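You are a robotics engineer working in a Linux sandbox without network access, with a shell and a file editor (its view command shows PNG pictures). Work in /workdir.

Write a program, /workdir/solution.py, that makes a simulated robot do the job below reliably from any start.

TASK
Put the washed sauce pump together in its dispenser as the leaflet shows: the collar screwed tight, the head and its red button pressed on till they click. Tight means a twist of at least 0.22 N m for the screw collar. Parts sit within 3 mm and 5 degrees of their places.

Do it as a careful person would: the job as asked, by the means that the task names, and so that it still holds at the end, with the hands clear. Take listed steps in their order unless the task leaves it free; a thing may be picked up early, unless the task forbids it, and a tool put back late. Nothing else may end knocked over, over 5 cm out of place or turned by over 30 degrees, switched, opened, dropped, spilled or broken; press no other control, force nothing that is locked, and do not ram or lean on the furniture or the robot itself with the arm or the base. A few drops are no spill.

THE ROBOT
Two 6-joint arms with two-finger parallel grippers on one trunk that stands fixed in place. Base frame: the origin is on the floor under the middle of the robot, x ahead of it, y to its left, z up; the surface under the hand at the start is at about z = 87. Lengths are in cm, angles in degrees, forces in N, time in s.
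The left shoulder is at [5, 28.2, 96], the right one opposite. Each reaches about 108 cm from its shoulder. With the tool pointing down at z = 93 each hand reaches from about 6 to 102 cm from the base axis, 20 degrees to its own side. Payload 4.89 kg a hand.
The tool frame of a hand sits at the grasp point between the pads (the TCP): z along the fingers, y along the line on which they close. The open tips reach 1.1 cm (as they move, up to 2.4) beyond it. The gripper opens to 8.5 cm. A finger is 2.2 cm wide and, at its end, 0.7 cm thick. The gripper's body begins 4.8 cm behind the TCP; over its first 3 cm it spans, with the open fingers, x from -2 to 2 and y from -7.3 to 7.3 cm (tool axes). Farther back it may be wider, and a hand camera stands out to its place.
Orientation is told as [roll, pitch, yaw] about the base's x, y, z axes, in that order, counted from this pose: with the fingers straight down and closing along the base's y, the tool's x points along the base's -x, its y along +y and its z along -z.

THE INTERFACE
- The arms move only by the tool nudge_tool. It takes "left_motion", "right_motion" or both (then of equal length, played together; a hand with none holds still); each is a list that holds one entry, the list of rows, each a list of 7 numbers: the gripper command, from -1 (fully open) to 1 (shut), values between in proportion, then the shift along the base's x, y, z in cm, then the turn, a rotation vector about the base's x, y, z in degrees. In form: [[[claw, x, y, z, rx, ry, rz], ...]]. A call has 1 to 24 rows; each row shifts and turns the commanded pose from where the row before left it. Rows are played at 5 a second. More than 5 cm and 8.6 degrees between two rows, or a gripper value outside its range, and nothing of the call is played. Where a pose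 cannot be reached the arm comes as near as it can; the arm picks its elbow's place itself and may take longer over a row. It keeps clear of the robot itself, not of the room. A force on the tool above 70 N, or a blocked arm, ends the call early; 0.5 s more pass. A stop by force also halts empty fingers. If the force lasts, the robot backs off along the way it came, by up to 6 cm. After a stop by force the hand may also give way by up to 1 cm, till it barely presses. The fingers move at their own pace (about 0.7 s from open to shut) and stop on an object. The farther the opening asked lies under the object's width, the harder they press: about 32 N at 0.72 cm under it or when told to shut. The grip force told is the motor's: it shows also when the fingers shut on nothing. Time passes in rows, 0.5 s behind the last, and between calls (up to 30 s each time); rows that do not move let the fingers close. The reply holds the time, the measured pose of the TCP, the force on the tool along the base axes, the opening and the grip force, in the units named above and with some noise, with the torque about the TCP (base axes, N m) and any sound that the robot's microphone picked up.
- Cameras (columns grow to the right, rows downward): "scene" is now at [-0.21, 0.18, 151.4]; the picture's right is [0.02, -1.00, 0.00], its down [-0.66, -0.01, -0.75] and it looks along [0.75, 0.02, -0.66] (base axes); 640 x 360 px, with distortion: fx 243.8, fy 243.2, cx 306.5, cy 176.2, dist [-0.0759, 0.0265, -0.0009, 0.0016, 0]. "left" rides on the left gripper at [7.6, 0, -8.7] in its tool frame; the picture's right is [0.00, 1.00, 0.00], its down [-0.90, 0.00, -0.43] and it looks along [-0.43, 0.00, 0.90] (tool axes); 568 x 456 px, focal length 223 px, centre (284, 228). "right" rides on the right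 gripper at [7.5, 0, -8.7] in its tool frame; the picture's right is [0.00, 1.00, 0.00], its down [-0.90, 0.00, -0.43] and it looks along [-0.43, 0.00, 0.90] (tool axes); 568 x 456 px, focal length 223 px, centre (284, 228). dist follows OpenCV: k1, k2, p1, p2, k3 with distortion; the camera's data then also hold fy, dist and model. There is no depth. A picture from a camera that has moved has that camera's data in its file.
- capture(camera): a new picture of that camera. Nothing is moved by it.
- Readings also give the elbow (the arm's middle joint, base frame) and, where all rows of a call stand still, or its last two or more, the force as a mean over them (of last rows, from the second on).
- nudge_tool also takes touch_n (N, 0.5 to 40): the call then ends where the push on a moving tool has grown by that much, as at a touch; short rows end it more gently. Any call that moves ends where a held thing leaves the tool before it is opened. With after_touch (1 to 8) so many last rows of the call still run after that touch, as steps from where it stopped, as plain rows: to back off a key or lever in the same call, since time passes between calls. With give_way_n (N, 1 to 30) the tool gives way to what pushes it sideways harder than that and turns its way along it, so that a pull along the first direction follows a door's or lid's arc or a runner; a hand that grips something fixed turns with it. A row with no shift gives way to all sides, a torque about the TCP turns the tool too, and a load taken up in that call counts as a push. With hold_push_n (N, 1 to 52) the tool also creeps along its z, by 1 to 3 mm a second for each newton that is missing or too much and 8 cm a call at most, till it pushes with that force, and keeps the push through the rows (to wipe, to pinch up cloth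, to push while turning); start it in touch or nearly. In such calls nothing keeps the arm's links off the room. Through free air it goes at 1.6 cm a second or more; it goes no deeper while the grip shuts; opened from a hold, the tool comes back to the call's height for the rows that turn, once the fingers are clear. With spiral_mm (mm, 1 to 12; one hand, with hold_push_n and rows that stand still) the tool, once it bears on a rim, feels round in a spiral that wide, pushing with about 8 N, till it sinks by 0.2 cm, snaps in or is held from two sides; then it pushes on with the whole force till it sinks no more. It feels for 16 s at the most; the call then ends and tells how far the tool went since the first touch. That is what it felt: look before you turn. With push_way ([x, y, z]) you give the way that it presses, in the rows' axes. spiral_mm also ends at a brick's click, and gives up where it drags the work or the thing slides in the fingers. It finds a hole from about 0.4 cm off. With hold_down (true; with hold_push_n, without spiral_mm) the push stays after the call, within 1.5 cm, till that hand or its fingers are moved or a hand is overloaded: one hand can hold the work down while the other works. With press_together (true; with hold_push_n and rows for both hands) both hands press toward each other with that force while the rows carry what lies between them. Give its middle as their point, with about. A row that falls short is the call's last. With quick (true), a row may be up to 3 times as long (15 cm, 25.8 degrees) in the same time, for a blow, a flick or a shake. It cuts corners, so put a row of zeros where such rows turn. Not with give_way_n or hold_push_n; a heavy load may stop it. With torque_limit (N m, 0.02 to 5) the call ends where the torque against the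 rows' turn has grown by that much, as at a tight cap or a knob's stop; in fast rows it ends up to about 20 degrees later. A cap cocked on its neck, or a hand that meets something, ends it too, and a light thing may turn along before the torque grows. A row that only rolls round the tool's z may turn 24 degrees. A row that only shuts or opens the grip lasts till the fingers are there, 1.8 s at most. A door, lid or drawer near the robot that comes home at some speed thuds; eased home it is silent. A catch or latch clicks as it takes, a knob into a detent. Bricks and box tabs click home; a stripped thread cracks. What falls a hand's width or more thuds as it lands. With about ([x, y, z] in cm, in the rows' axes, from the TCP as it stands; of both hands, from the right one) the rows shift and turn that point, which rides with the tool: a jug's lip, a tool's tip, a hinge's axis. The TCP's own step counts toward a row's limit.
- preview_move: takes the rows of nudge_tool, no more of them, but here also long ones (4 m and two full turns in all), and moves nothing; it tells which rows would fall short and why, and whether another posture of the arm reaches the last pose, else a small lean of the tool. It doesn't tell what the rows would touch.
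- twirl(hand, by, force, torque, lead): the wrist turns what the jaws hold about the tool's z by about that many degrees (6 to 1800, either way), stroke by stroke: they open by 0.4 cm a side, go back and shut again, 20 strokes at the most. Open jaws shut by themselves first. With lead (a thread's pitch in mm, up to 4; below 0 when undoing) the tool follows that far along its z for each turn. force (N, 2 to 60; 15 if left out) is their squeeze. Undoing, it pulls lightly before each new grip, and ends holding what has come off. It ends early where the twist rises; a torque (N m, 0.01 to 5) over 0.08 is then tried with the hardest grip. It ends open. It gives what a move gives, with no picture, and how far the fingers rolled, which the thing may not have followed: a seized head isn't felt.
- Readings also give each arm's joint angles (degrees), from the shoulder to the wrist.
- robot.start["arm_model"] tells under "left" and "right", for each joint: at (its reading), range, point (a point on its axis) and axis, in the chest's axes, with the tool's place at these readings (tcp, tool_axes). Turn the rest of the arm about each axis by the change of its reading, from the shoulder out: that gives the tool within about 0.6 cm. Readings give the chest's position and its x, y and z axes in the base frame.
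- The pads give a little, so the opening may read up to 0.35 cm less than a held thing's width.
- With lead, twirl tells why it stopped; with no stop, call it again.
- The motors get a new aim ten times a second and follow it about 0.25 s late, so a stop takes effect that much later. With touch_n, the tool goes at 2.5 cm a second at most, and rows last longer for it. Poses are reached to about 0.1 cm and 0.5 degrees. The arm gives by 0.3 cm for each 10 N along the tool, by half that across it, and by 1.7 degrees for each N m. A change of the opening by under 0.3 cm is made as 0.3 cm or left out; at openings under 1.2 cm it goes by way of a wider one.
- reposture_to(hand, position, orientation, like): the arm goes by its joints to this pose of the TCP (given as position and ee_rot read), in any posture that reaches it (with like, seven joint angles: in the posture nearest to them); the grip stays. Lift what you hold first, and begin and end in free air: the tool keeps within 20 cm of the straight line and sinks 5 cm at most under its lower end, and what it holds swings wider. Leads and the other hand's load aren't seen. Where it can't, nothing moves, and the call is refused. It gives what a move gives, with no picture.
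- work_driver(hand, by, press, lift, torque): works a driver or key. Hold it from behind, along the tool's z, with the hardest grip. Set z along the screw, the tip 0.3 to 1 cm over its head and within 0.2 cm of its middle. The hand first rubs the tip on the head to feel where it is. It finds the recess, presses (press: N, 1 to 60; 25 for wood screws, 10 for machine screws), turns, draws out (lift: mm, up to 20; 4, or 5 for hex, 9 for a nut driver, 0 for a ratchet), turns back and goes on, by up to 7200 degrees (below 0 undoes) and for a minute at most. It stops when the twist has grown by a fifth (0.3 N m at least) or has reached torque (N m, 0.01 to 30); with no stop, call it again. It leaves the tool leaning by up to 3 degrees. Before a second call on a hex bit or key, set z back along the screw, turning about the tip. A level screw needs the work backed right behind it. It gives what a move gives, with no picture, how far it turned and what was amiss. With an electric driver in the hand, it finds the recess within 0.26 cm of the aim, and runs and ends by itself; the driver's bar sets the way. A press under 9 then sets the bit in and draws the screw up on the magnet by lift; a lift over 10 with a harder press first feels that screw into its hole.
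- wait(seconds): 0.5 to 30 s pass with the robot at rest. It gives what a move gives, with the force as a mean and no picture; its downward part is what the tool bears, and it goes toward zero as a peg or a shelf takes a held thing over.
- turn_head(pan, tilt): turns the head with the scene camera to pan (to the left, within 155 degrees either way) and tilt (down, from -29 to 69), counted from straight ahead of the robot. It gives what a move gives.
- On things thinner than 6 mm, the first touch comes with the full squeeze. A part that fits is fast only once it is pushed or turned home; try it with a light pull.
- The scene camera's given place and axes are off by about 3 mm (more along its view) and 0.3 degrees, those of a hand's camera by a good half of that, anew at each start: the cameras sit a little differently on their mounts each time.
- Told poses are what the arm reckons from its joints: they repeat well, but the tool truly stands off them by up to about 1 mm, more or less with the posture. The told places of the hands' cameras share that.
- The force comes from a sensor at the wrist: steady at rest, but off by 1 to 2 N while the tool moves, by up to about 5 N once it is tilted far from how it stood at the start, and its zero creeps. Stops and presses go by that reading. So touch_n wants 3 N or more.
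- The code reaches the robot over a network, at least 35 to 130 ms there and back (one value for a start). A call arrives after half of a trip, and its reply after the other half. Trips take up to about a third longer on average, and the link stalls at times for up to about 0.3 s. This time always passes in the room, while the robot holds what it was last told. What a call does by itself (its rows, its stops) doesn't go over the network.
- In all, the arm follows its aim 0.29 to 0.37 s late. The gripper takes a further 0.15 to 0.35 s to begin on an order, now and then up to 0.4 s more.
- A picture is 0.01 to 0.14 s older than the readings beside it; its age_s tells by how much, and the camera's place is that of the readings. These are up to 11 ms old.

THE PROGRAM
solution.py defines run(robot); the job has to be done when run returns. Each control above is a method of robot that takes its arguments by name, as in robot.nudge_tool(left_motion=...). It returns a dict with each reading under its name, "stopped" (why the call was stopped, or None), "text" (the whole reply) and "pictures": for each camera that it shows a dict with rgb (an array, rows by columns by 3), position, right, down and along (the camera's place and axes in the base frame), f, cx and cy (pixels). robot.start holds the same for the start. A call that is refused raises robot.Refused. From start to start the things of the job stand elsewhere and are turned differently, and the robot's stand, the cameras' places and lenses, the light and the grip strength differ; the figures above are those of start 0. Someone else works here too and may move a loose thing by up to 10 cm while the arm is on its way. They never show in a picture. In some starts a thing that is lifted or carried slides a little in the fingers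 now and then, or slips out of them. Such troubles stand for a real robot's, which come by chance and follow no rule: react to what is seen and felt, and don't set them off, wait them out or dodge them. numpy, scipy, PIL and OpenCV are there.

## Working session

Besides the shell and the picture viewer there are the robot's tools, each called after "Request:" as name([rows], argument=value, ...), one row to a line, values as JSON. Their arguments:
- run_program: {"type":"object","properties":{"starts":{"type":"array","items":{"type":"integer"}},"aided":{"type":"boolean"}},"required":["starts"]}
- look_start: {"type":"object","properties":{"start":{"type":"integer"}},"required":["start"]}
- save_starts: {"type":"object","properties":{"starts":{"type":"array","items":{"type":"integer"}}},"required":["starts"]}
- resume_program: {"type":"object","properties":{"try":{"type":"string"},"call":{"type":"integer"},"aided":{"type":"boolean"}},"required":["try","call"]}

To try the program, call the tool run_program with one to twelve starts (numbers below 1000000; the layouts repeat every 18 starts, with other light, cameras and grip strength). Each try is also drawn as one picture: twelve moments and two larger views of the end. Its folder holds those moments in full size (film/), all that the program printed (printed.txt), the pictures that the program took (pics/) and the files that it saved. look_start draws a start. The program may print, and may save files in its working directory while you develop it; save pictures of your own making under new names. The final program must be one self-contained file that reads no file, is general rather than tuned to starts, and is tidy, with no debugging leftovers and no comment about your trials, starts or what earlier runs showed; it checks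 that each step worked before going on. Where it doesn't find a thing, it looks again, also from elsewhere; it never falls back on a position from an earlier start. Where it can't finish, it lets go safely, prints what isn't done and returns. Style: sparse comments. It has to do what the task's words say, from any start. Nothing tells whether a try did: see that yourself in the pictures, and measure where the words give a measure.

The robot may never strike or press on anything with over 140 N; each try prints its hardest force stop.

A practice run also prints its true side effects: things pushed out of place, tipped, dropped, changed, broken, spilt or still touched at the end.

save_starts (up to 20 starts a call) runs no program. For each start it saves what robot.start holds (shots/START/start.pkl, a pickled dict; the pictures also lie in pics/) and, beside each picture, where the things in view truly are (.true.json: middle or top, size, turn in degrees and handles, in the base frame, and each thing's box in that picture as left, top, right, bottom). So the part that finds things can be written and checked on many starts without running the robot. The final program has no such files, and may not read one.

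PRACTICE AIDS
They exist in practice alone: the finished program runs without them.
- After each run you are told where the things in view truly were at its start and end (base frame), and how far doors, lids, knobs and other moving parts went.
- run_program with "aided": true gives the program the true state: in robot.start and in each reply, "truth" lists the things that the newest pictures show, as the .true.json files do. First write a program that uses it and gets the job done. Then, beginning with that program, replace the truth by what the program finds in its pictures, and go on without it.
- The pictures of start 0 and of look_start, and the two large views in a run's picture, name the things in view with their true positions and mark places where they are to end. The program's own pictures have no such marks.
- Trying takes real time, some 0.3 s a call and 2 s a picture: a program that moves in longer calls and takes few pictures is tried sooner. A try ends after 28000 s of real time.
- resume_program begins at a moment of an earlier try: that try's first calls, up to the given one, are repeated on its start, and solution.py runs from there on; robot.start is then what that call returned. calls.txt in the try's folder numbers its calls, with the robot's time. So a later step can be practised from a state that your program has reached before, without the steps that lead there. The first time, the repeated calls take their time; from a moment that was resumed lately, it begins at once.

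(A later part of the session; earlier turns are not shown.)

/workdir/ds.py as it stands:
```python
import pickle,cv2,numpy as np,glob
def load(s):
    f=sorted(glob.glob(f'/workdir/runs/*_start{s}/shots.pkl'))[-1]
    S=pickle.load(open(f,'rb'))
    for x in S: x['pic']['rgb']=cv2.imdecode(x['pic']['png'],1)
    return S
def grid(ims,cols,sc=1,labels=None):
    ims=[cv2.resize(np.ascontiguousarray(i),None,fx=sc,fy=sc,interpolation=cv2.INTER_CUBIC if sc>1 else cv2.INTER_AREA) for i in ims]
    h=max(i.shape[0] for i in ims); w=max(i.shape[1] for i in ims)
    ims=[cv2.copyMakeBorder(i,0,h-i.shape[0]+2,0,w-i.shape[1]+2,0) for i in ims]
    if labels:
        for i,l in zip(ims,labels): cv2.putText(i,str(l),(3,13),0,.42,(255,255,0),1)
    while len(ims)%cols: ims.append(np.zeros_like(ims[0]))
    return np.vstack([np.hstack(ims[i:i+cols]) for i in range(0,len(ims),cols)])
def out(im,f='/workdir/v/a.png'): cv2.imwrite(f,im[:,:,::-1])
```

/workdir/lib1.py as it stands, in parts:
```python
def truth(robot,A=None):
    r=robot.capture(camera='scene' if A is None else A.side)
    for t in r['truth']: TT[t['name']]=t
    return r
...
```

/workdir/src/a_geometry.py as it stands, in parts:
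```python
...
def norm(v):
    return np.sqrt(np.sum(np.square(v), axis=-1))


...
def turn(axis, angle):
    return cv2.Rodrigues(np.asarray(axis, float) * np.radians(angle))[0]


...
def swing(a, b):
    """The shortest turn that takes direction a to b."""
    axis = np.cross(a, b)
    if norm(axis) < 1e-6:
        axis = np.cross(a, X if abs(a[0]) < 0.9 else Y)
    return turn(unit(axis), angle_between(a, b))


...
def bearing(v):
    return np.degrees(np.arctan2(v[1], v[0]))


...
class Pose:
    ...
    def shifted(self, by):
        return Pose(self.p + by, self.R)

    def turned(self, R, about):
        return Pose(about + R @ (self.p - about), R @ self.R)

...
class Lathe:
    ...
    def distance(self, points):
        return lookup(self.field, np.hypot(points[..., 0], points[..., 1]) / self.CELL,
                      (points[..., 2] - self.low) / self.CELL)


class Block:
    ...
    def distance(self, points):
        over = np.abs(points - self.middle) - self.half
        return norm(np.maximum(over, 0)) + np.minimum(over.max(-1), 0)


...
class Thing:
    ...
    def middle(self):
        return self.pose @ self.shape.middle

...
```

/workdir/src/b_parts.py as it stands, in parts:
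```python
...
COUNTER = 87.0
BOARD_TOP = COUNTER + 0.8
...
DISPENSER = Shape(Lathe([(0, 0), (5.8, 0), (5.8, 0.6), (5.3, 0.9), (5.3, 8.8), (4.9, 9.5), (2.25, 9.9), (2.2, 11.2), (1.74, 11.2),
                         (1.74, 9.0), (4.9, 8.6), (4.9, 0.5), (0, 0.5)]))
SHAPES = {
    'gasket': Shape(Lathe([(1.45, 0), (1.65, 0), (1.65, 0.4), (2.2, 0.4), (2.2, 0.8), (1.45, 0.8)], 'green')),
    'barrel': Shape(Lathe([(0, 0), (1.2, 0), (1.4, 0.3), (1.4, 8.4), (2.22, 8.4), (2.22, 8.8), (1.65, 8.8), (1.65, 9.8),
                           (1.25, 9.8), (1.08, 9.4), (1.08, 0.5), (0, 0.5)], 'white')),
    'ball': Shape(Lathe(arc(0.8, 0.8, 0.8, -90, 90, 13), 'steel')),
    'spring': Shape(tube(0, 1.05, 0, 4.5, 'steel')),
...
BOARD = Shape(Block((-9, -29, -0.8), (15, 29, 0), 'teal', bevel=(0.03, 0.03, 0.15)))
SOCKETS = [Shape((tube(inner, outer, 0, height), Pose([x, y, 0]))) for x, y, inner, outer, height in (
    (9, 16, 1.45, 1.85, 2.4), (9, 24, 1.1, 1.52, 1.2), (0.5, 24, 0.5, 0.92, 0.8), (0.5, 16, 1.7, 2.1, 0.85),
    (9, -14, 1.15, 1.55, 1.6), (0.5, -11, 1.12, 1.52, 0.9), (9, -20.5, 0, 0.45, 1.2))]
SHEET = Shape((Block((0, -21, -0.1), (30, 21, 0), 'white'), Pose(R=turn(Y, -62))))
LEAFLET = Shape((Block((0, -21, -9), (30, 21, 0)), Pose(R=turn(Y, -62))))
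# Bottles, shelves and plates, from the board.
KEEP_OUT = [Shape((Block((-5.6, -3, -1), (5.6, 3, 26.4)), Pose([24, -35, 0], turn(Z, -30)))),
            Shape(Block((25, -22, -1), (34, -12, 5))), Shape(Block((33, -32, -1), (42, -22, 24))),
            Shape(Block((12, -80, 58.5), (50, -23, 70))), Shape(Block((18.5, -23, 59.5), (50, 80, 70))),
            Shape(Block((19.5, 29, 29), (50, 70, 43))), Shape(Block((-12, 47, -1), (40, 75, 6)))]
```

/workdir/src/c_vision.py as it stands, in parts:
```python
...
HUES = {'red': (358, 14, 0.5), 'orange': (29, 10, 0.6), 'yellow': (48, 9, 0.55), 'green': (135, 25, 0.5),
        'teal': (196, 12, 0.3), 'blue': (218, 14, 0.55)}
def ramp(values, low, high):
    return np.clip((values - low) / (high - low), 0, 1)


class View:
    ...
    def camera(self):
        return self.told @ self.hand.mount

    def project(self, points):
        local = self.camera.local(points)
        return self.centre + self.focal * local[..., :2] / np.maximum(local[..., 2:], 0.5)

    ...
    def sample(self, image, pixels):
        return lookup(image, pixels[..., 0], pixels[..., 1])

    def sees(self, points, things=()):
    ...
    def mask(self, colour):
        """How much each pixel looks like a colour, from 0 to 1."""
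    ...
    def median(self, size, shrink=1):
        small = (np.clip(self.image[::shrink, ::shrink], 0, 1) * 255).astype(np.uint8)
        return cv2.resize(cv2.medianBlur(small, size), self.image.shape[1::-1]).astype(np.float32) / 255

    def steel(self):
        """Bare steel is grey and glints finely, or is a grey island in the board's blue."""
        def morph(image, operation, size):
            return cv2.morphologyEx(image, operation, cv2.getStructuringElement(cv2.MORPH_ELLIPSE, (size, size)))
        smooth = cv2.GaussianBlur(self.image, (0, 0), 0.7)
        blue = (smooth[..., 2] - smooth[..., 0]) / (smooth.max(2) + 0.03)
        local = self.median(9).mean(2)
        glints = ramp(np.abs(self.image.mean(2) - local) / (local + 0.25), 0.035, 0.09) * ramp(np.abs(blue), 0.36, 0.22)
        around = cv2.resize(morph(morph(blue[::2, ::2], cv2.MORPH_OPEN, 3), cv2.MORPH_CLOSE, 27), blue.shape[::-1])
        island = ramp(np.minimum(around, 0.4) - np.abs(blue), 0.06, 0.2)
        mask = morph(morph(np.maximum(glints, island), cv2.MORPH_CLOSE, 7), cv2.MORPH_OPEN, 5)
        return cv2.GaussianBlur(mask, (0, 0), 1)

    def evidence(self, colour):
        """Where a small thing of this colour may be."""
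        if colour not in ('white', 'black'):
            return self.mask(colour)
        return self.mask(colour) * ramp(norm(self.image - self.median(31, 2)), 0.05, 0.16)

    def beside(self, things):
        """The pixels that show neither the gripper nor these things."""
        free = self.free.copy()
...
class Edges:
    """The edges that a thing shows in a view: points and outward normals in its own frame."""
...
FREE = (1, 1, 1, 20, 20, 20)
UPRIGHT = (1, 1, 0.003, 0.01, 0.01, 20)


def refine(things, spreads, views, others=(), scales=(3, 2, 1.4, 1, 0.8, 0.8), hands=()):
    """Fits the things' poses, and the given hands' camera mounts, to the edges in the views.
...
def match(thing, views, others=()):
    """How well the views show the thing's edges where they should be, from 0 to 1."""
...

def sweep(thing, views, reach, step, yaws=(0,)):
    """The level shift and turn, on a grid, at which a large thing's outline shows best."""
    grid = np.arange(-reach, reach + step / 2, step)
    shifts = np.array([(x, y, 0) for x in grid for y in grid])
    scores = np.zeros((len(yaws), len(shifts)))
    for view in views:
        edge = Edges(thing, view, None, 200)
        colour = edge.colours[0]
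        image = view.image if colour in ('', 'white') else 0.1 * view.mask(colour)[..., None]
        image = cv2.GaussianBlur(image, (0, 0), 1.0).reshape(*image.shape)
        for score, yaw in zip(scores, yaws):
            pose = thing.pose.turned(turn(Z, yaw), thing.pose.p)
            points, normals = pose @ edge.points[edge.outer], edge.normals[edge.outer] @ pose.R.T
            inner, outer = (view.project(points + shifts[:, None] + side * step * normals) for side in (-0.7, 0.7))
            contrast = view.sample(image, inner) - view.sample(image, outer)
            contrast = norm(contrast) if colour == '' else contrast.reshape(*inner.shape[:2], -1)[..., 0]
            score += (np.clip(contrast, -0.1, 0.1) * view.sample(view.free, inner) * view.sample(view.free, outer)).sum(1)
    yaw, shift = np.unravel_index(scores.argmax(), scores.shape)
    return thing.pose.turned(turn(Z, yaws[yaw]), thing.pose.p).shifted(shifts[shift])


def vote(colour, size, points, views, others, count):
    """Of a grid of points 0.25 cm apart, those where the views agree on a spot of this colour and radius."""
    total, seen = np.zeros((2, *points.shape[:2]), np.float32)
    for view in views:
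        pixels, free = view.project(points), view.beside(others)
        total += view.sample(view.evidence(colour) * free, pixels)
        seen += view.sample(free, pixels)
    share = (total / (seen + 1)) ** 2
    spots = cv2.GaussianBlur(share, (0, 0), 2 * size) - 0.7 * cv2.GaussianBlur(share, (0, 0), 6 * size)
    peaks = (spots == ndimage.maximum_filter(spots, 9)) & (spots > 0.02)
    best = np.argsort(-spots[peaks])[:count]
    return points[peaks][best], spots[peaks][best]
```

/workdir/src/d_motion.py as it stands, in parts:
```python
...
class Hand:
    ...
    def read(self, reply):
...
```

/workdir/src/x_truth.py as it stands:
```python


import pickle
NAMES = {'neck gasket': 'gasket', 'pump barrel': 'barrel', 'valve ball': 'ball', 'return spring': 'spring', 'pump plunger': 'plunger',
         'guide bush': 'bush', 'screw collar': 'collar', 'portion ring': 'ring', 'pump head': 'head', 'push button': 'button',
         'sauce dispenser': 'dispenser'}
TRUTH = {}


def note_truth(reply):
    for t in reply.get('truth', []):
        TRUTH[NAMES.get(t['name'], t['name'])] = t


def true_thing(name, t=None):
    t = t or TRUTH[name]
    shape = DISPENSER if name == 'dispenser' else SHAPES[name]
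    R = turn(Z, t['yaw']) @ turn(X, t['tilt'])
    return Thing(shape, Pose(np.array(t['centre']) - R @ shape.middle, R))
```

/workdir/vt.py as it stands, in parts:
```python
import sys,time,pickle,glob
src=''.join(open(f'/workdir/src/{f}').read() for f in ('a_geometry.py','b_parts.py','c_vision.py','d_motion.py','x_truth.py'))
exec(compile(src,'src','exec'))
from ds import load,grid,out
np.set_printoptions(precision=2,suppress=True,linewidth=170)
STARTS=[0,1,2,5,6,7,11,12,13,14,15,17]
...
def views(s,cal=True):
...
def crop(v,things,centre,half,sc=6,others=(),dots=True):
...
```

```bash
cd /workdir && python3 - <<'E'
c=open('src/c_vision.py').read()
i=c.index('def sweep'); j=c.index('def vote')
c=c[:i]+'''def sweep(thing, views, reach, step, yaws=(0,)):
    """The level shift and turn, on a grid, at which a thing's outline shows best, and how well."""
    grid = step * np.arange(-round(reach / step), round(reach / step) + 1)
    shifts = np.array([(x, y, 0) for x in grid for y in grid])
    scores = np.zeros((len(yaws), len(shifts)))
    for view in views:
        edge = Edges(thing, view, None, 200)
        for (score, yaw), colour in itertools.product(zip(scores, yaws), set(edge.colours[edge.outer])):
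            own, pose = edge.outer & (edge.colours == colour), thing.pose.turned(turn(Z, yaw), thing.pose.p)
            points, normals = pose @ edge.points[own], edge.normals[own] @ pose.R.T
            inner, outer = (view.project(points + shifts[:, None] + side * step * normals) for side in (-0.7, 0.7))
            image = view.evidence(colour) if colour else view.image
            contrast = view.sample(image, inner) - view.sample(image, outer)
            if not colour:
                contrast = ramp(norm(contrast), 0, 0.15)
            score += (contrast * view.sample(view.free, inner) * view.sample(view.free, outer)).sum(1) / edge.outer.sum()
    yaw, shift = np.unravel_index(scores.argmax(), scores.shape)
    return thing.pose.turned(turn(Z, yaws[yaw]), thing.pose.p).shifted(shifts[shift]), scores.max() / len(views)


'''+c[j:]
c=c.replace('''        if colour not in ('white', 'black'):
            return self.mask(colour)
        return self.mask(colour) * ramp(norm(self.image - self.median(31, 2)), 0.05, 0.16)
''','''        if colour not in ('white', 'black'):
            return self.mask(colour)
        if 'standing out' not in self.masks:
            self.masks['standing out'] = ramp(norm(self.image - self.median(31, 2)), 0.05, 0.16)
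        return self.mask(colour) * self.masks['standing out']
''')
open('src/c_vision.py','w').write(c)
b=open('src/b_parts.py').read()
b=b.replace("(30, 21, 0), 'white')","(30, 21, 0))")
open('src/b_parts.py','w').write(b)
E
cat > src/e_scene.py <<'E'


# ---------------------------------------------------------------- knowing where things are

# For the search: a part's colour, the radius of its spot and the height of that spot over what it lies on.
SPOTS = {'gasket': ('green', 2.0, 0.8), 'bush': ('orange', 1.5, 1.2), 'ring': ('yellow', 1.2, 0.8), 'button': ('red', 1.4, 0.8),
         'plunger': ('blue', 1.0, 1.1), 'collar': ('black', 2.5, 2.5), 'barrel': ('white', 1.5, 2.4),
         'head': ('white', 1.6, 1.5), 'spring': ('steel', 1.1, 1.2), 'ball': ('steel', 0.8, 0.8)}
TWO_ENDED = ('ring', 'spring')


def attitudes(name):
    """The ways in which a part may stand or lie, roughly."""
    if name == 'ball':
        return [np.eye(3)]
    if name == 'head':
        return [turn(Z, yaw) @ turn(X, roll) for roll in (0, 60, -60, 180) for yaw in range(0, 360, 20)]
    if name in TWO_ENDED:
        return [np.eye(3)] + [turn(Z, yaw) @ turn(X, 90) for yaw in range(0, 180, 20)]
    return [np.eye(3), turn(X, 180)] + [turn(Z, yaw) @ turn(X, roll) for roll in (45, 90, 135) for yaw in range(0, 360, 30)]


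class Scene:
    def __init__(self):
        self.board = Thing(BOARD, Pose([62, 0, BOARD_TOP]))
        self.dispenser = Thing(DISPENSER, self.board.pose)
        self.sheet = Thing(SHEET, Pose())
        self.loose, self.fitted = {}, {}

    def things(self, *but):
        fixed = [Thing(shape, self.board.pose) for shape in SOCKETS + KEEP_OUT] + [Thing(LEAFLET, self.sheet.pose)]
        return fixed + [thing for thing in (self.board, self.dispenser, *self.fitted.values(), *self.loose.values())
                        if all(thing is not other for other in but)]

    def screens(self, *but):
        """The things that may hide others."""
        return [thing for thing in self.things(*but) if thing.shape not in KEEP_OUT]

    def ground(self, points):
        """The height of what lies under some points."""
        on_board = self.board.distance(points * [1, 1, 0] + (BOARD_TOP - 0.4) * Z) < 0
        on_dispenser = norm((points - self.dispenser.pose.p)[..., :2]) < 5.0
        return np.where(on_dispenser, BOARD_TOP + 9.7, np.where(on_board, BOARD_TOP, COUNTER))

    def rested(self, shape, pose):
        points = pose @ shape.skin
        return pose.shifted(Z * (self.ground(points) - points[:, 2]).max())

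    def find_board(self, views):
        self.board.pose = sweep(self.board, views, 24, 1.2, np.arange(-20, 21, 4))[0]
        refine([self.board], [UPRIGHT], views, scales=(6, 4, 3, 2, 1.4, 1))
        self.dispenser.pose = self.board.pose
        self.sheet.pose = self.board.pose @ Pose([20, 10, COUNTER - BOARD_TOP])
        return match(self.board, views) > 0.2

    def find_fixtures(self, views):
        self.sheet.pose = sweep(self.sheet, views, 5, 0.5, np.arange(-10, 11, 2))[0]
        refine([self.sheet], [UPRIGHT], views, scales=(3, 2, 1.4, 1))
        self.dispenser.pose = sweep(self.dispenser, views, 10, 0.4)[0]
        refine([self.dispenser], [LEVEL], views)
        return match(self.dispenser, views) > 0.2

    def fit(self, name, pose, views):
        """A part fitted to the views from a guess, and how well it matches them."""
        part, others = Thing(SHAPES[name], pose), self.screens(self.loose.get(name))
        others = [thing for thing in others if thing.distance(part.middle[None])[0] < 12]
        refine([part], [FREE], views, others)
        if name == 'ball' or (name in TWO_ENDED and part.pose.tilt > 90):
            part.pose = part.pose.turned(part.pose.R.T if name == 'ball' else turn(part.pose.x, 180), part.middle)
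        score = match(part, views, others)
        if min(part.pose.tilt, 180 - part.pose.tilt) < (12 if name == 'spring' else 4.5):
            level = Thing(part.shape, part.pose.turned(swing(part.pose.z, np.sign(part.pose.z[2]) * Z), part.middle))
            rested = self.rested(part.shape, level.pose)
            resting = abs(rested.p[2] - level.pose.p[2]) < (0.45 if name in ('spring', 'ball') else 0.22)
            level.pose = rested if resting else level.pose
            refine([level], [UPRIGHT if resting else (1, 1, 1, 0.01, 0.01, 20)], views, others, (1.4, 1, 0.8))
            return level, max(score, match(level, views, others))
        return part, score

    def search(self, name, views, around=None, reach=0.0):
        """Looks for a part all over the work place, or near a point."""
        colour, size, height = SPOTS[name]
        shape, others = SHAPES[name], self.screens(self.loose.get(name))
        spans = np.arange(-reach, reach, 0.25), np.arange(-reach, reach, 0.25)
        if around is None:
            around, spans = self.board.pose.p, (np.arange(-24, 27, 0.25), np.arange(-46, 46, 0.25))
        points = around + np.dstack(np.meshgrid(*spans, [0.0]))
        points[..., 2] = self.ground(points) + height
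        masked = [thing for thing in others if thing.shape is LEAFLET
                  or (colour not in HUES and thing is not self.board and thing.shape not in SOCKETS)]
        best = None, 0.0
        for spot, strength in zip(*vote(colour, size, points, views, masked, 5)):
            near = sorted([view for view in views if view.sees(spot[None] + size * Z, others)[0]],
                          key=lambda view: norm(view.camera.p - spot))[:6]
            if len(near) < 2:
                continue
            guesses = []
            for R in attitudes(name):
                anchor = shape.middle if name not in ('head', 'plunger') else height * Z
                guess = Thing(shape, self.rested(shape, Pose(spot - R @ anchor, R)))
                guesses.append(sweep(guess, near[:4], min(shape.radius, 4) * 0.6, 0.3))
            order = np.argsort([-score for _, score in guesses])
            tried = list(order[:3]) + ([0, 1][:len(guesses)] if name != 'head' else [])
            for index in dict.fromkeys(tried):
                part, score = self.fit(name, guesses[index][0], near)
                if DEBUG: print('   ', name, spot.round(1), round(strength, 2), index, round(guesses[index][1], 2), part.middle.round(1), round(part.pose.tilt), round(score, 2))
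                if score > best[1]:
                    best = part, score
            if best[1] > 0.55:
                break
        return best
E
python3 - <<'E'
c=open('/workdir/src/c_vision.py').read()
c=c.replace("UPRIGHT = (1, 1, 0.003, 0.01, 0.01, 20)\n","UPRIGHT = (1, 1, 0.003, 0.01, 0.01, 20)\nLEVEL = (1, 1, 0.003, 0.01, 0.01, 0.01)\n")
open('/workdir/src/c_vision.py','w').write(c)
v=open('/workdir/vt.py').read()
v=v.replace("'d_motion.py',","'d_motion.py','e_scene.py',").replace("from ds import","DEBUG=False\nfrom ds import")
open('/workdir/vt.py','w').write(v)
E
cat > t5.py <<'E'
import vt
from vt import *
vt.DEBUG=len(sys.argv)>2
for s in ([int(a) for a in sys.argv[1].split(',')] if len(sys.argv)>1 else STARTS):
    V,hands=views(s,False); S=[v for v in V if v.tag=='survey']; T=V[17].truth
    t0=time.time()
    sc=Scene(); sc.find_board([V[4],V[13]]); ok=sc.find_fixtures(S)
    refine([sc.board,sc.dispenser],[UPRIGHT,LEVEL],S,hands=hands)
    d=np.array(T['dispenser']['centre'])
    L=T.get('sauce pump leaflet')
    print(s,ok,sc.dispenser.pose.p-d,round(match(sc.dispenser,S),2),'sheet',sc.sheet.pose@[9.5,0,0]-L['centre'],round(bearing(sc.sheet.pose.x)-90-L['yaw'],1),round(time.time()-t0,1))
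    o=[]
    for n in SPOTS:
        t0=time.time()
        p,score=sc.search(n,S)
        if p is None: o.append(f'{n} NONE'); continue
        sc.loose[n]=p
        e=norm(p.middle-T[n]['centre']); tt=T[n]['tilt']
        if n in TWO_ENDED: tt=min(tt,180-tt)
        o.append(f"{n[:4]} {score:.2f} e{e:.1f} t{p.pose.tilt:.0f}/{tt:.0f} {time.time()-t0:.0f}s"+(' !!' if e>.6 or (n!='ball' and abs(p.pose.tilt-tt)>8) else ''))
    print('   ',' | '.join(o))
E
python3 t5.py
```

```text
0 True [ 0.01 -0.06 -5.59] 0.71 sheet [ -0.03   0.06 -13.31] 0.4 2.1
    gask 0.67 e0.1 t0/0 1s | bush 0.53 e0.0 t0/0 1s | ring 0.66 e0.1 t0/0 0s | butt 0.61 e0.2 t6/0 0s | plun 0.59 e0.1 t0/0 1s | coll 0.54 e0.1 t0/0 3s | barr 0.63 e0.1 t0/0 5s | head 0.59 e0.2 t11/29 1s !! | spri 0.45 e0.1 t88/90 2s | ball 0.45 e0.1 t0/0 0s
1 True [-0.    0.03 -5.6 ] 0.75 sheet [  0.05  -0.04 -13.3 ] -0.3 1.9
    gask 0.71 e0.1 t0/0 1s | bush 0.67 e0.0 t0/0 1s | ring 0.66 e0.1 t0/0 0s | butt 0.63 e0.2 t22/25 0s | plun 0.59 e0.0 t0/0 1s | coll 0.47 e0.1 t0/0 3s | barr 0.76 e0.0 t0/0 3s | head 0.49 e4.5 t180/0 5s !! | spri 0.43 e0.2 t89/90 2s | ball 0.32 e43.8 t0/0 0s !!
2 True [ 0.07 -0.03 -5.62] 0.71 sheet [  0.16  -0.1  -13.3 ] -0.3 1.7
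    gask 0.75 e0.1 t0/0 1s | bush 0.64 e0.2 t6/0 1s | ring 0.56 e0.1 t0/0 0s | butt 0.74 e0.1 t26/28 0s | plun 0.50 e0.1 t0/0 3s | coll 0.54 e0.1 t0/0 4s | barr 0.72 e0.1 t0/0 3s | head 0.38 e1.0 t180/0 5s !! | spri 0.41 e0.1 t0/0 2s | ball 0.45 e0.3 t0/0 0s
5 True [ 0.08  0.08 -5.6 ] 0.73 sheet [  0.13   0.17 -13.3 ] 0.6 2.4
    gask 0.71 e0.2 t0/0 1s | bush 0.64 e0.1 t180/180 1s | ring 0.52 e0.1 t0/0 0s | butt 0.65 e0.2 t5/0 0s | plun 0.58 e0.1 t0/0 1s | coll 0.43 e0.1 t0/0 4s | barr 0.71 e0.1 t0/0 2s | head 0.41 e4.4 t180/0 5s !! | spri 0.52 e0.3 t90/90 2s | ball 0.31 e54.3 t0/0 0s !!
6 True [-0.03 -0.08 -5.6 ] 0.72 sheet [ -0.18   0.11 -13.3 ] -0.4 2.2
    gask 0.60 e0.1 t0/0 1s | bush 0.54 e0.1 t53/52 1s | ring 0.65 e0.1 t30/29 0s | butt 0.62 e0.2 t7/0 0s | plun 0.57 e0.0 t0/0 1s | coll 0.54 e0.1 t0/0 3s | barr 0.68 e0.1 t0/0 3s | head 0.39 e1.3 t180/0 5s !! | spri 0.43 e0.2 t0/0 2s | ball 0.40 e0.1 t0/0 0s
7 True [-0.02  0.01 -5.6 ] 0.76 sheet [  0.01   0.03 -13.3 ] 0.3 1.8
    gask 0.76 e0.1 t0/0 1s | bush 0.69 e0.0 t0/0 1s | ring 0.41 e0.1 t76/36 0s !! | butt 0.69 e0.1 t25/28 0s | plun 0.60 e0.0 t0/0 1s | coll 0.63 e0.1 t0/0 1s | barr 0.74 e0.0 t0/0 2s | head 0.64 e0.1 t0/0 1s | spri 0.35 e0.1 t0/0 1s | ball 0.33 e0.1 t0/0 0s
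11 True [ 0.03  0.02 -5.6 ] 0.69 sheet [  0.07   0.01 -13.3 ] -0.6 2.0
    gask 0.65 e0.1 t0/0 1s | bush 0.70 e0.1 t0/0 1s | ring 0.67 e0.1 t0/0 0s | butt 0.60 e0.2 t7/0 0s | plun 0.61 e0.0 t0/0 1s | coll 0.49 e0.1 t0/0 4s | barr 0.66 e0.0 t0/0 2s | head 0.72 e0.2 t5/6 1s | spri 0.44 e0.1 t0/0 1s | ball 0.60 e0.1 t0/0 0s
12 True [ 0.09 -0.06 -5.6 ] 0.8 sheet [  0.3  -0.1 -13.3] 0.3 1.7
    gask 0.76 e0.1 t0/0 1s | bush 0.67 e0.1 t0/0 1s | ring 0.68 e0.2 t0/0 0s | butt 0.73 e0.1 t0/0 0s | plun 0.64 e0.1 t0/0 1s | coll 0.70 e0.1 t14/15 1s | barr 0.75 e0.1 t0/0 2s | head 0.46 e0.3 t0/0 5s | spri 0.39 e0.2 t0/0 2s | ball 0.39 e0.5 t0/0 0s
13 True [ 0.01 -0.   -5.62] 0.75 sheet [ -0.01  -0.02 -13.29] 0.3 2.1
    gask 0.68 e0.1 t0/0 1s | bush 0.70 e0.1 t0/0 1s | ring 0.69 e0.2 t0/0 0s | butt 0.71 e0.0 t0/0 0s | plun 0.59 e0.1 t0/0 1s | coll 0.55 e0.1 t0/0 1s | barr 0.74 e0.1 t0/0 3s | head 0.63 e0.1 t0/0 1s | spri 0.46 e0.1 t0/0 2s | ball 0.23 e0.2 t0/142 0s
14 True [ 0.01 -0.1  -5.6 ] 0.77 sheet [  0.04  -0.05 -13.3 ] 0.1 1.9
    gask 0.74 e0.1 t0/0 1s | bush 0.72 e0.2 t0/0 1s | ring 0.69 e0.2 t0/0 0s | butt 0.70 e0.1 t0/0 0s | plun 0.61 e0.2 t0/0 1s | coll 0.57 e0.2 t0/0 1s | barr 0.65 e0.1 t0/0 3s | head 0.43 e4.6 t6/7 5s !! | spri 0.35 e0.1 t0/0 2s | ball 0.42 e0.1 t0/0 0s
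15 True [-0.05 -0.   -5.61] 0.71 sheet [  0.01  -0.11 -13.3 ] -0.5 1.8
    gask 0.71 e0.2 t0/0 1s | bush 0.44 e0.3 t5/3 1s | ring 0.65 e0.2 t0/0 0s | butt 0.66 e0.1 t6/0 0s | plun 0.52 e0.1 t0/0 4s | coll 0.53 e0.2 t0/0 4s | barr 0.69 e0.1 t0/0 2s | head 0.74 e0.2 t0/0 1s | spri 0.54 e0.2 t88/90 2s | ball 0.44 e0.2 t0/0 0s
17 True [ 0.02 -0.   -5.6 ] 0.78 sheet [ -0.03   0.03 -13.3 ] -0.7 2.1
    gask 0.74 e0.1 t0/0 1s | bush 0.59 e0.1 t0/0 1s | ring 0.73 e0.1 t0/0 0s | butt 0.68 e0.0 t0/0 0s | plun 0.60 e0.1 t0/0 1s | coll 0.66 e0.1 t0/0 1s | barr 0.74 e0.1 t0/0 2s | head 0.55 e0.1 t0/0 2s | spri 0.49 e0.1 t0/0 2s | ball 0.32 e0.2 t0/0 0s
```

```bash
cd /workdir && python3 t5.py 1,6,14,5 d | grep -E "head|ball|^[0-9]" | cut -c1-120; cat > t6.py <<'E'
from vt import *
ims=[]
for s,n in((1,'head'),(6,'head'),(14,'head'),(1,'ball'),(5,'ball'),(13,'ball')):
    V,hands=views(s); S=[v for v in V if v.tag=='survey']; T=V[17].truth
    t=true_thing(n,T[n])
    near=sorted([v for v in S if v.sees(t.middle[None])[0]],key=lambda v:norm(v.camera.p-t.middle))[:5]
    for v in near:
        ims.append(crop(v,[t],t.middle,36,2,dots=n=='head'))
        v.rgb=np.dstack([(v.evidence(SPOTS[n][0])*255).astype(np.uint8)]*3)
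        ims.append(crop(v,[t],t.middle,36,2,dots=False))
out(grid(ims,10))
E
python3 t6.py
```

```text
1 True [-0.    0.03 -5.6 ] 0.75 sheet [  0.05  -0.04 -13.3 ] -0.3 1.6
    head [ 65.  -21.2  89.3] 0.54 49 0.39 [ 64.9 -23.5  89.9] 71 0.37
    head [ 65.  -21.2  89.3] 0.54 61 0.36 [ 62.9 -19.3  89.1] 180 0.42
    head [ 65.  -21.2  89.3] 0.54 62 0.36 [ 62.5 -20.   89.1] 180 0.49
    head [ 76.8 -33.7  88.5] 0.34 34 0.16 [ 77.9 -36.5  89. ] 75 0.17
    head [ 76.8 -33.7  88.5] 0.34 55 0.15 [ 79.  -32.4  88.1] 170 0.11
    head [ 76.8 -33.7  88.5] 0.34 15 0.15 [ 78.  -35.5  88.6] 7 0.14
    head [ 65.  -26.2  89.3] 0.28 41 0.23 [ 65.1 -26.1  89.7] 51 0.24
    head [ 65.  -26.2  89.3] 0.28 58 0.23 [ 66.  -23.7  88.2] 165 0.15
    head [ 65.  -26.2  89.3] 0.28 6 0.22 [ 65.  -23.7  89.3] 11 0.15
    head [ 82.8 -40.2  88.5] 0.2 71 0.11 [ 83.8 -39.9  87.7] 174 0.12
    head [ 82.8 -40.2  88.5] 0.2 15 0.11 [ 85.9 -43.4  88.2] 5 0.13
    head [ 82.8 -40.2  88.5] 0.2 61 0.1 [ 80.2 -38.8  88.1] 180 0.16
    head [ 46.5 -12.2  88.5] 0.2 58 0.13 [46.5 -7.3 87.7] 175 0.05
    head [ 46.5 -12.2  88.5] 0.2 67 0.1 [ 46.7 -17.2  87.7] 164 0.06
    head [ 46.5 -12.2  88.5] 0.2 68 0.1 [ 46.4 -13.6  87.6] 164 0.05
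    ball [ 65.  -27.2  88.6] 0.46 0 0.54 [ 65.  -27.3  88.6] 0 0.32
    ball [ 65.3 -24.5  88.6] 0.4 0 0.35 [ 64.9 -24.7  89.9] 0 0.24
    ball [50.3 14.  88.6] 0.39 0 0.58 [50.3 14.1 88.6] 0 0.31
    ball [ 82.8 -17.5  87.8] 0.27 0 0.21 [ 83.1 -17.3  87.8] 0 0.15
    ball [ 77.  -36.5  87.8] 0.07 0 0.16 [ 75.2 -35.3  89.7] 0 0.09
    gask 0.71 e0.1 t0/0 1s | bush 0.67 e0.0 t0/0 1s | ring 0.66 e0.1 t0/0 0s | butt 0.63 e0.2 t22/25 0s | plun 0.59 e0.0
6 True [-0.03 -0.08 -5.6 ] 0.72 sheet [ -0.18   0.11 -13.3 ] -0.4 2.3
    head [ 60.3 -14.9  89.3] 0.55 44 0.4 [ 57.9 -14.   89.4] 70 0.31
    head [ 60.3 -14.9  89.3] 0.55 61 0.33 [ 58.5 -13.   88.8] 180 0.39
    head [ 60.3 -14.9  89.3] 0.55 55 0.32 [ 63.  -13.8  88.8] 180 0.38
    head [ 86.5 -28.9  88.5] 0.4 55 0.16 [ 88.3 -26.9  88. ] 180 0.12
    head [ 86.5 -28.9  88.5] 0.4 69 0.15 [ 87.1 -30.1  88.2] 171 0.17
    head [ 86.5 -28.9  88.5] 0.4 53 0.15 [ 89.  -27.7  89.4] 69 0.11
    head [ 58.5 -40.6  88.5] 0.2 68 0.17 [ 58.1 -44.8  87.5] 163 0.18
    head [ 58.5 -40.6  88.5] 0.2 50 0.13 [ 58.4 -41.6  88.2] 83 0.19
    head [ 58.5 -40.6  88.5] 0.2 13 0.13 [ 58.6 -43.   87. ] 20 0.16
    head [81.8  4.4 88.5] 0.16 59 0.12 [82.   6.4 88.5] 175 0.11
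    head [81.8  4.4 88.5] 0.16 41 0.12 [81.8  6.3 89.4] 58 0.12
    head [81.8  4.4 88.5] 0.16 22 0.12 [80.9  5.6 90.7] 60 0.15
    head [56.3 26.6 88.5] 0.16 32 0.15 [56.7 22.8 90.2] 65 0.16
    head [56.3 26.6 88.5] 0.16 68 0.15 [56.4 24.6 87.6] 175 0.07
    head [56.3 26.6 88.5] 0.16 40 0.13 [56.9 30.3 88.9] 69 0.12
    ball [81.8 23.6 87.8] 0.52 0 0.63 [81.8 23.5 87.8] 0 0.4
    ball [ 57.8 -14.4  88.6] 0.28 0 0.29 [ 58.1 -14.   88.6] 0 0.16
    ball [ 92.8 -12.6  87.8] 0.16 0 0.24 [ 92.9 -13.   88.6] 0 0.15
    ball [ 88.8 -32.4  87.8] 0.11 0 0.12 [ 89.5 -33.2  87.8] 0 0.07
    ball [ 54.  -13.4  87.8] 0.1 0 0.22 [ 54.6 -13.   88.6] 0 0.12
    gask 0.60 e0.1 t0/0 1s | bush 0.54 e0.1 t53/52 1s | ring 0.65 e0.1 t30/29 0s | butt 0.62 e0.2 t7/0 0s | plun 0.57 e0
14 True [ 0.01 -0.1  -5.6 ] 0.77 sheet [  0.04  -0.05 -13.3 ] 0.1 1.9
    head [ 72.3 -25.4  88.5] 0.48 9 0.33 [ 70.1 -24.9  89.4] 6 0.41
    head [ 72.3 -25.4  88.5] 0.48 8 0.32 [ 70.4 -23.7  89.4] 6 0.41
    head [ 72.3 -25.4  88.5] 0.48 13 0.31 [ 72.  -27.6  89.3] 6 0.43
    head [ 76.5 -34.1  88.5] 0.39 52 0.17 [ 79.2 -35.4  89.1] 56 0.16
    head [ 76.5 -34.1  88.5] 0.39 35 0.16 [ 79.3 -35.2  88.8] 64 0.18
    head [ 76.5 -34.1  88.5] 0.39 34 0.16 [ 78.  -36.6  89. ] 72 0.18
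    head [46.5 21.1 88.5] 0.22 68 0.18 [46.5 19.4 87.6] 180 0.08
    head [46.5 21.1 88.5] 0.22 58 0.17 [46.6 23.5 87.9] 180 0.12
    head [46.5 21.1 88.5] 0.22 4 0.16 [46.3 22.4 88.5] 18 0.08
    head [ 77.5 -24.6  88.5] 0.2 27 0.17 [ 74.7 -24.9  89.2] 70 0.17
    head [ 77.5 -24.6  88.5] 0.2 9 0.16 [ 75.2 -25.   88.6] 12 0.17
    head [ 77.5 -24.6  88.5] 0.2 46 0.15 [ 74.7 -24.4  89.1] 60 0.17
    head [ 46.3 -12.4  88.5] 0.2 58 0.16 [46.6 -9.7 87.9] 174 0.06
    head [ 46.3 -12.4  88.5] 0.2 22 0.13 [46.3 -7.4 88.6] 78 0.12
    head [ 46.3 -12.4  88.5] 0.2 50 0.11 [ 46.2 -12.4  88.4] 78 0.11
    ball [47.3 19.9 88.6] 0.43 0 0.65 [47.4 19.8 88.6] 0 0.42
    ball [ 78.8 -24.4  87.8] 0.29 0 0.39 [ 78.3 -24.2  88.3] 0 0.29
    ball [ 78.8 -32.6  87.8] 0.12 0 0.18 [ 79.2 -32.5  87.8] 0 0.08
    ball [ 82.8 -17.9  87.8] 0.12 0 0.23 [ 83.2 -18.4  88.3] 0 0.11
    ball [ 82.8 -38.9  87.8] 0.11 0 0.1 [ 83.  -38.4  87.8] 0 0.05
    gask 0.74 e0.1 t0/0 1s | bush 0.72 e0.2 t0/0 1s | ring 0.69 e0.2 t0/0 0s | butt 0.70 e0.1 t0/0 0s | plun 0.61 e0.2 t
5 True [ 0.08  0.08 -5.6 ] 0.73 sheet [  0.13   0.17 -13.3 ] 0.6 2.3
    head [ 79.9 -31.2  89.3] 0.54 49 0.36 [ 80.  -33.6  89.9] 70 0.39
    head [ 79.9 -31.2  89.3] 0.54 32 0.35 [ 80.  -33.5  89.7] 74 0.38
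    head [ 79.9 -31.2  89.3] 0.54 62 0.33 [ 77.6 -30.1  89.1] 180 0.41
    head [ 91.6 -44.2  88.5] 0.29 70 0.17 [ 93.3 -44.5  88. ] 180 0.17
    head [ 91.6 -44.2  88.5] 0.29 54 0.16 [ 94.  -43.   88.6] 173 0.15
    head [ 91.6 -44.2  88.5] 0.29 34 0.16 [ 92.7 -46.3  89.4] 70 0.19
    head [61.6  2.3 88.5] 0.27 22 0.2 [61.3  4.8 88.6] 79 0.18
    head [61.6  2.3 88.5] 0.27 5 0.2 [61.9  6.4 88.1] 15 0.13
    head [61.6  2.3 88.5] 0.27 7 0.19 [60.9  4.  89.3] 0 0.14
    head [ 80.1 -35.9  89.3] 0.25 22 0.22 [ 79.9 -33.2  89.9] 75 0.19
    head [ 80.1 -35.9  89.3] 0.25 5 0.2 [ 80.  -36.   89.8] 8 0.26
    head [ 80.1 -35.9  89.3] 0.25 3 0.2 [ 80.  -33.5  89.6] 7 0.19
    head [59.1  5.6 88.5] 0.23 58 0.2 [61.3  5.9 87.4] 168 0.13
    head [59.1  5.6 88.5] 0.23 22 0.19 [61.3  5.8 88.4] 80 0.16
    head [59.1  5.6 88.5] 0.23 68 0.18 [61.6  4.1 87.5] 160 0.16
    ball [ 80.1 -37.2  88.6] 0.44 0 0.53 [ 80.1 -37.2  89.1] 0 0.31
    ball [63.4 14.6 88.6] 0.37 0 0.58 [63.2 14.7 88.6] 0 0.3
    ball [ 97.9 -27.4  87.8] 0.2 0 0.21 [ 98.4 -27.8  87.8] 0 0.1
    ball [ 93.9 -42.4  87.8] 0.14 0 0.16 [ 93.7 -42.7  87.8] 0 0.11
    ball [ 97.9 -48.2  87.8] 0.1 0 0.09 [ 97.3 -47.7  88.8] 0 0.08
    gask 0.71 e0.2 t0/0 1s | bush 0.64 e0.1 t180/180 1s | ring 0.52 e0.1 t0/0 0s | butt 0.65 e0.2 t5/0 1s | plun 0.58 e0
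```

View /workdir/v/a.png

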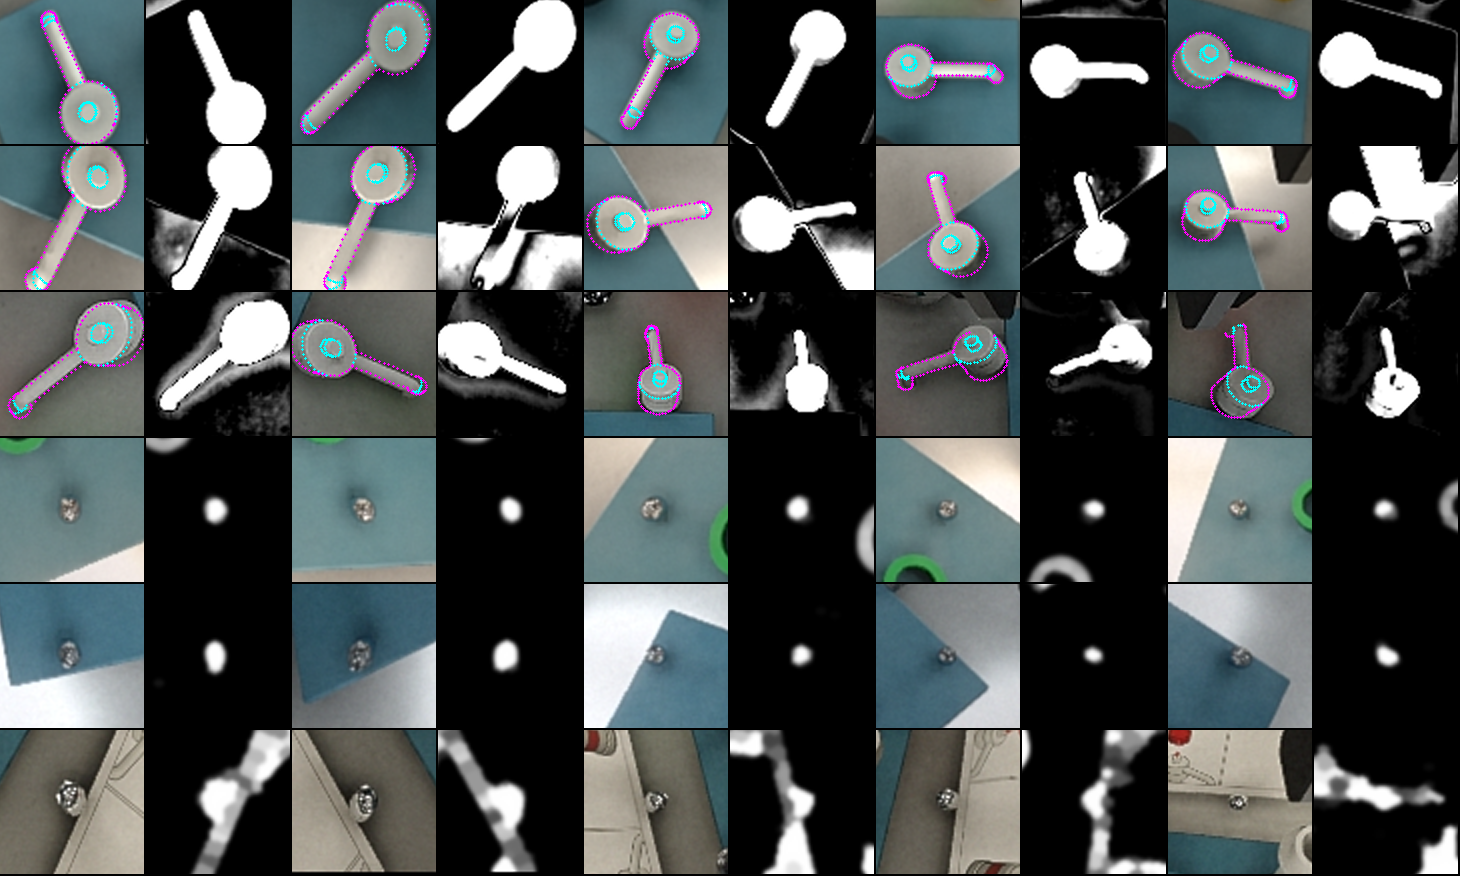

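```bash
cd /workdir && python3 - <<'E'
e=open('src/e_scene.py').read()
i=e.index('def attitudes'); j=e.index('class Scene')
e=e[:i]+'''def attitudes(name):
    """The ways in which a part may stand or lie, roughly: for each, its turns about the vertical."""
    rolls = {'ball': (0,), 'ring': (0, 40, 90), 'spring': (0, 90), 'barrel': (0, 180, 85), 'plunger': (0, 93),
             'head': (0, 30, -30, 90, -90, 160, -160)}.get(name, (0, 180, 45, 90, 135))
    return [[turn(Z, yaw) @ turn(X, roll) for yaw in range(0, 360 if roll % 180 or name == 'head' else 1, 30)] for roll in rolls]


'''+e[j:]
i=e.index('            guesses = []'); j=e.index("                if DEBUG")
e=e[:i]+'''            anchor = height * Z if name in ('head', 'plunger') else shape.middle
            guesses = [max((sweep(Thing(shape, self.rested(shape, Pose(spot - R @ anchor, R))), near[:4], 0.4 * shape.radius, 0.3,
                                  (-10, 0, 10) if shape.radius > 4 else (0,)) for R in turns), key=lambda guess: guess[1])
                       for turns in attitudes(name)]
            for pose, outline in guesses:
                if outline < 0.7 * max(guess[1] for guess in guesses):
                    continue
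                part, score = self.fit(name, pose, near)
'''+e[j:]
e=e.replace("index, round(guesses[index][1], 2)","round(pose.tilt), round(outline, 2)")
e=e.replace('''        for spot, strength in zip(*vote(colour, size, points, views, masked, 5)):
''','''        spots, strengths = vote(colour, size, points, views, masked, 5)
        for spot, strength in zip(spots, strengths):
            if best[1] > 0.55 or (best[1] > 0.35 and strength < 0.6 * strengths[0]):
                break
''').replace('''            if best[1] > 0.55:
                break
        return best''','''        return best''')
open('src/e_scene.py','w').write(e)
c=open('src/c_vision.py').read()
c=c.replace("thing.pose.turned(turn(Z, yaw), thing.pose.p)","thing.pose.turned(turn(Z, yaw), thing.middle)").replace("thing.pose.turned(turn(Z, yaws[yaw]), thing.pose.p)","thing.pose.turned(turn(Z, yaws[yaw]), thing.middle)")
c=c.replace('''        around = cv2.resize(''','''        speckle = np.sqrt(np.abs(cv2.cornerMinEigenVal(self.image.mean(2), 5))) / (local + 0.25)
        glints *= ramp(speckle, 0.012, 0.03)
        around = cv2.resize(''')
open('src/c_vision.py','w').write(c)
E
cat > t7.py <<'E'
from vt import *
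ims=[]
for s in STARTS:
    V,hands=views(s)
    for n in('ball','spring'):
        c=np.array(V[17].truth[n]['centre'])
        near=[v for v in V if v.tag==n]
        sv=[v for v in V[:6] if v.sees(c[None])[0]]
        t=true_thing(n,V[17].truth[n])
        for v in (sv[1],near[0],near[-1]):
            v.rgb=np.dstack([(v.mask('steel')*230).astype(np.uint8)]*3)
            ims.append(crop(v,[t],c,24 if n=='ball' else 36,3 if n=='ball' else 2))
out(grid(ims,12))
E
python3 t7.py; python3 t5.py | grep -v sheet | cut -d'|' -f3,7-
```

```text
 ring 0.66 e0.1 t0/0 0s | barr 0.63 e0.1 t0/0 3s | head 0.71 e0.1 t31/29 2s | spri 0.44 e0.1 t86/90 1s | ball 0.45 e0.1 t0/0 0s
 ring 0.66 e0.1 t0/0 0s | barr 0.75 e0.0 t0/0 2s | head 0.82 e0.1 t0/0 2s | spri 0.44 e0.2 t89/90 1s | ball 0.31 e0.1 t0/0 0s
 ring 0.56 e0.1 t0/0 0s | barr 0.72 e0.1 t0/0 2s | head 0.74 e0.1 t0/0 2s | spri 0.40 e0.1 t0/0 1s | ball 0.47 e0.3 t0/0 0s
 ring 0.52 e0.1 t0/0 0s | barr 0.71 e0.1 t0/0 1s | head 0.79 e0.1 t0/0 2s | spri 0.51 e0.3 t89/90 1s | ball 0.31 e0.2 t0/0 0s
 ring 0.66 e0.1 t31/29 0s | barr 0.68 e0.1 t0/0 2s | head 0.60 e0.1 t0/0 2s | spri 0.43 e0.2 t0/0 1s | ball 0.44 e0.1 t0/0 0s
 ring 0.74 e0.1 t38/36 0s | barr 0.74 e0.0 t0/0 2s | head 0.64 e0.1 t0/0 2s | spri 0.34 e0.1 t0/0 1s | ball 0.33 e0.1 t0/0 0s
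 ring 0.67 e0.1 t0/0 0s | barr 0.66 e0.0 t0/0 2s | head 0.72 e0.2 t5/6 2s | spri 0.44 e0.1 t0/0 1s | ball 0.60 e0.1 t0/0 0s
 ring 0.68 e0.2 t0/0 0s | barr 0.75 e0.1 t0/0 1s | head 0.46 e0.3 t0/0 4s | spri 0.39 e0.2 t0/0 1s | ball 0.38 e0.4 t0/0 0s
 ring 0.69 e0.2 t0/0 0s | barr 0.74 e0.1 t0/0 2s | head 0.63 e0.1 t0/0 2s | spri 0.47 e0.1 t0/0 1s | ball 0.26 e0.2 t0/142 0s
 ring 0.69 e0.2 t0/0 0s | barr 0.65 e0.1 t0/0 2s | head 0.73 e0.2 t7/7 2s | spri 0.35 e0.1 t0/0 1s | ball 0.42 e0.1 t0/0 0s
 ring 0.65 e0.2 t0/0 0s | barr 0.69 e0.1 t0/0 2s | head 0.74 e0.2 t0/0 2s | spri 0.55 e0.2 t88/90 1s | ball 0.44 e0.2 t0/0 0s
 ring 0.73 e0.1 t0/0 0s | barr 0.74 e0.1 t0/0 1s | head 0.56 e0.1 t0/0 4s | spri 0.49 e0.1 t0/0 1s | ball 0.32 e0.2 t0/0 0s
```

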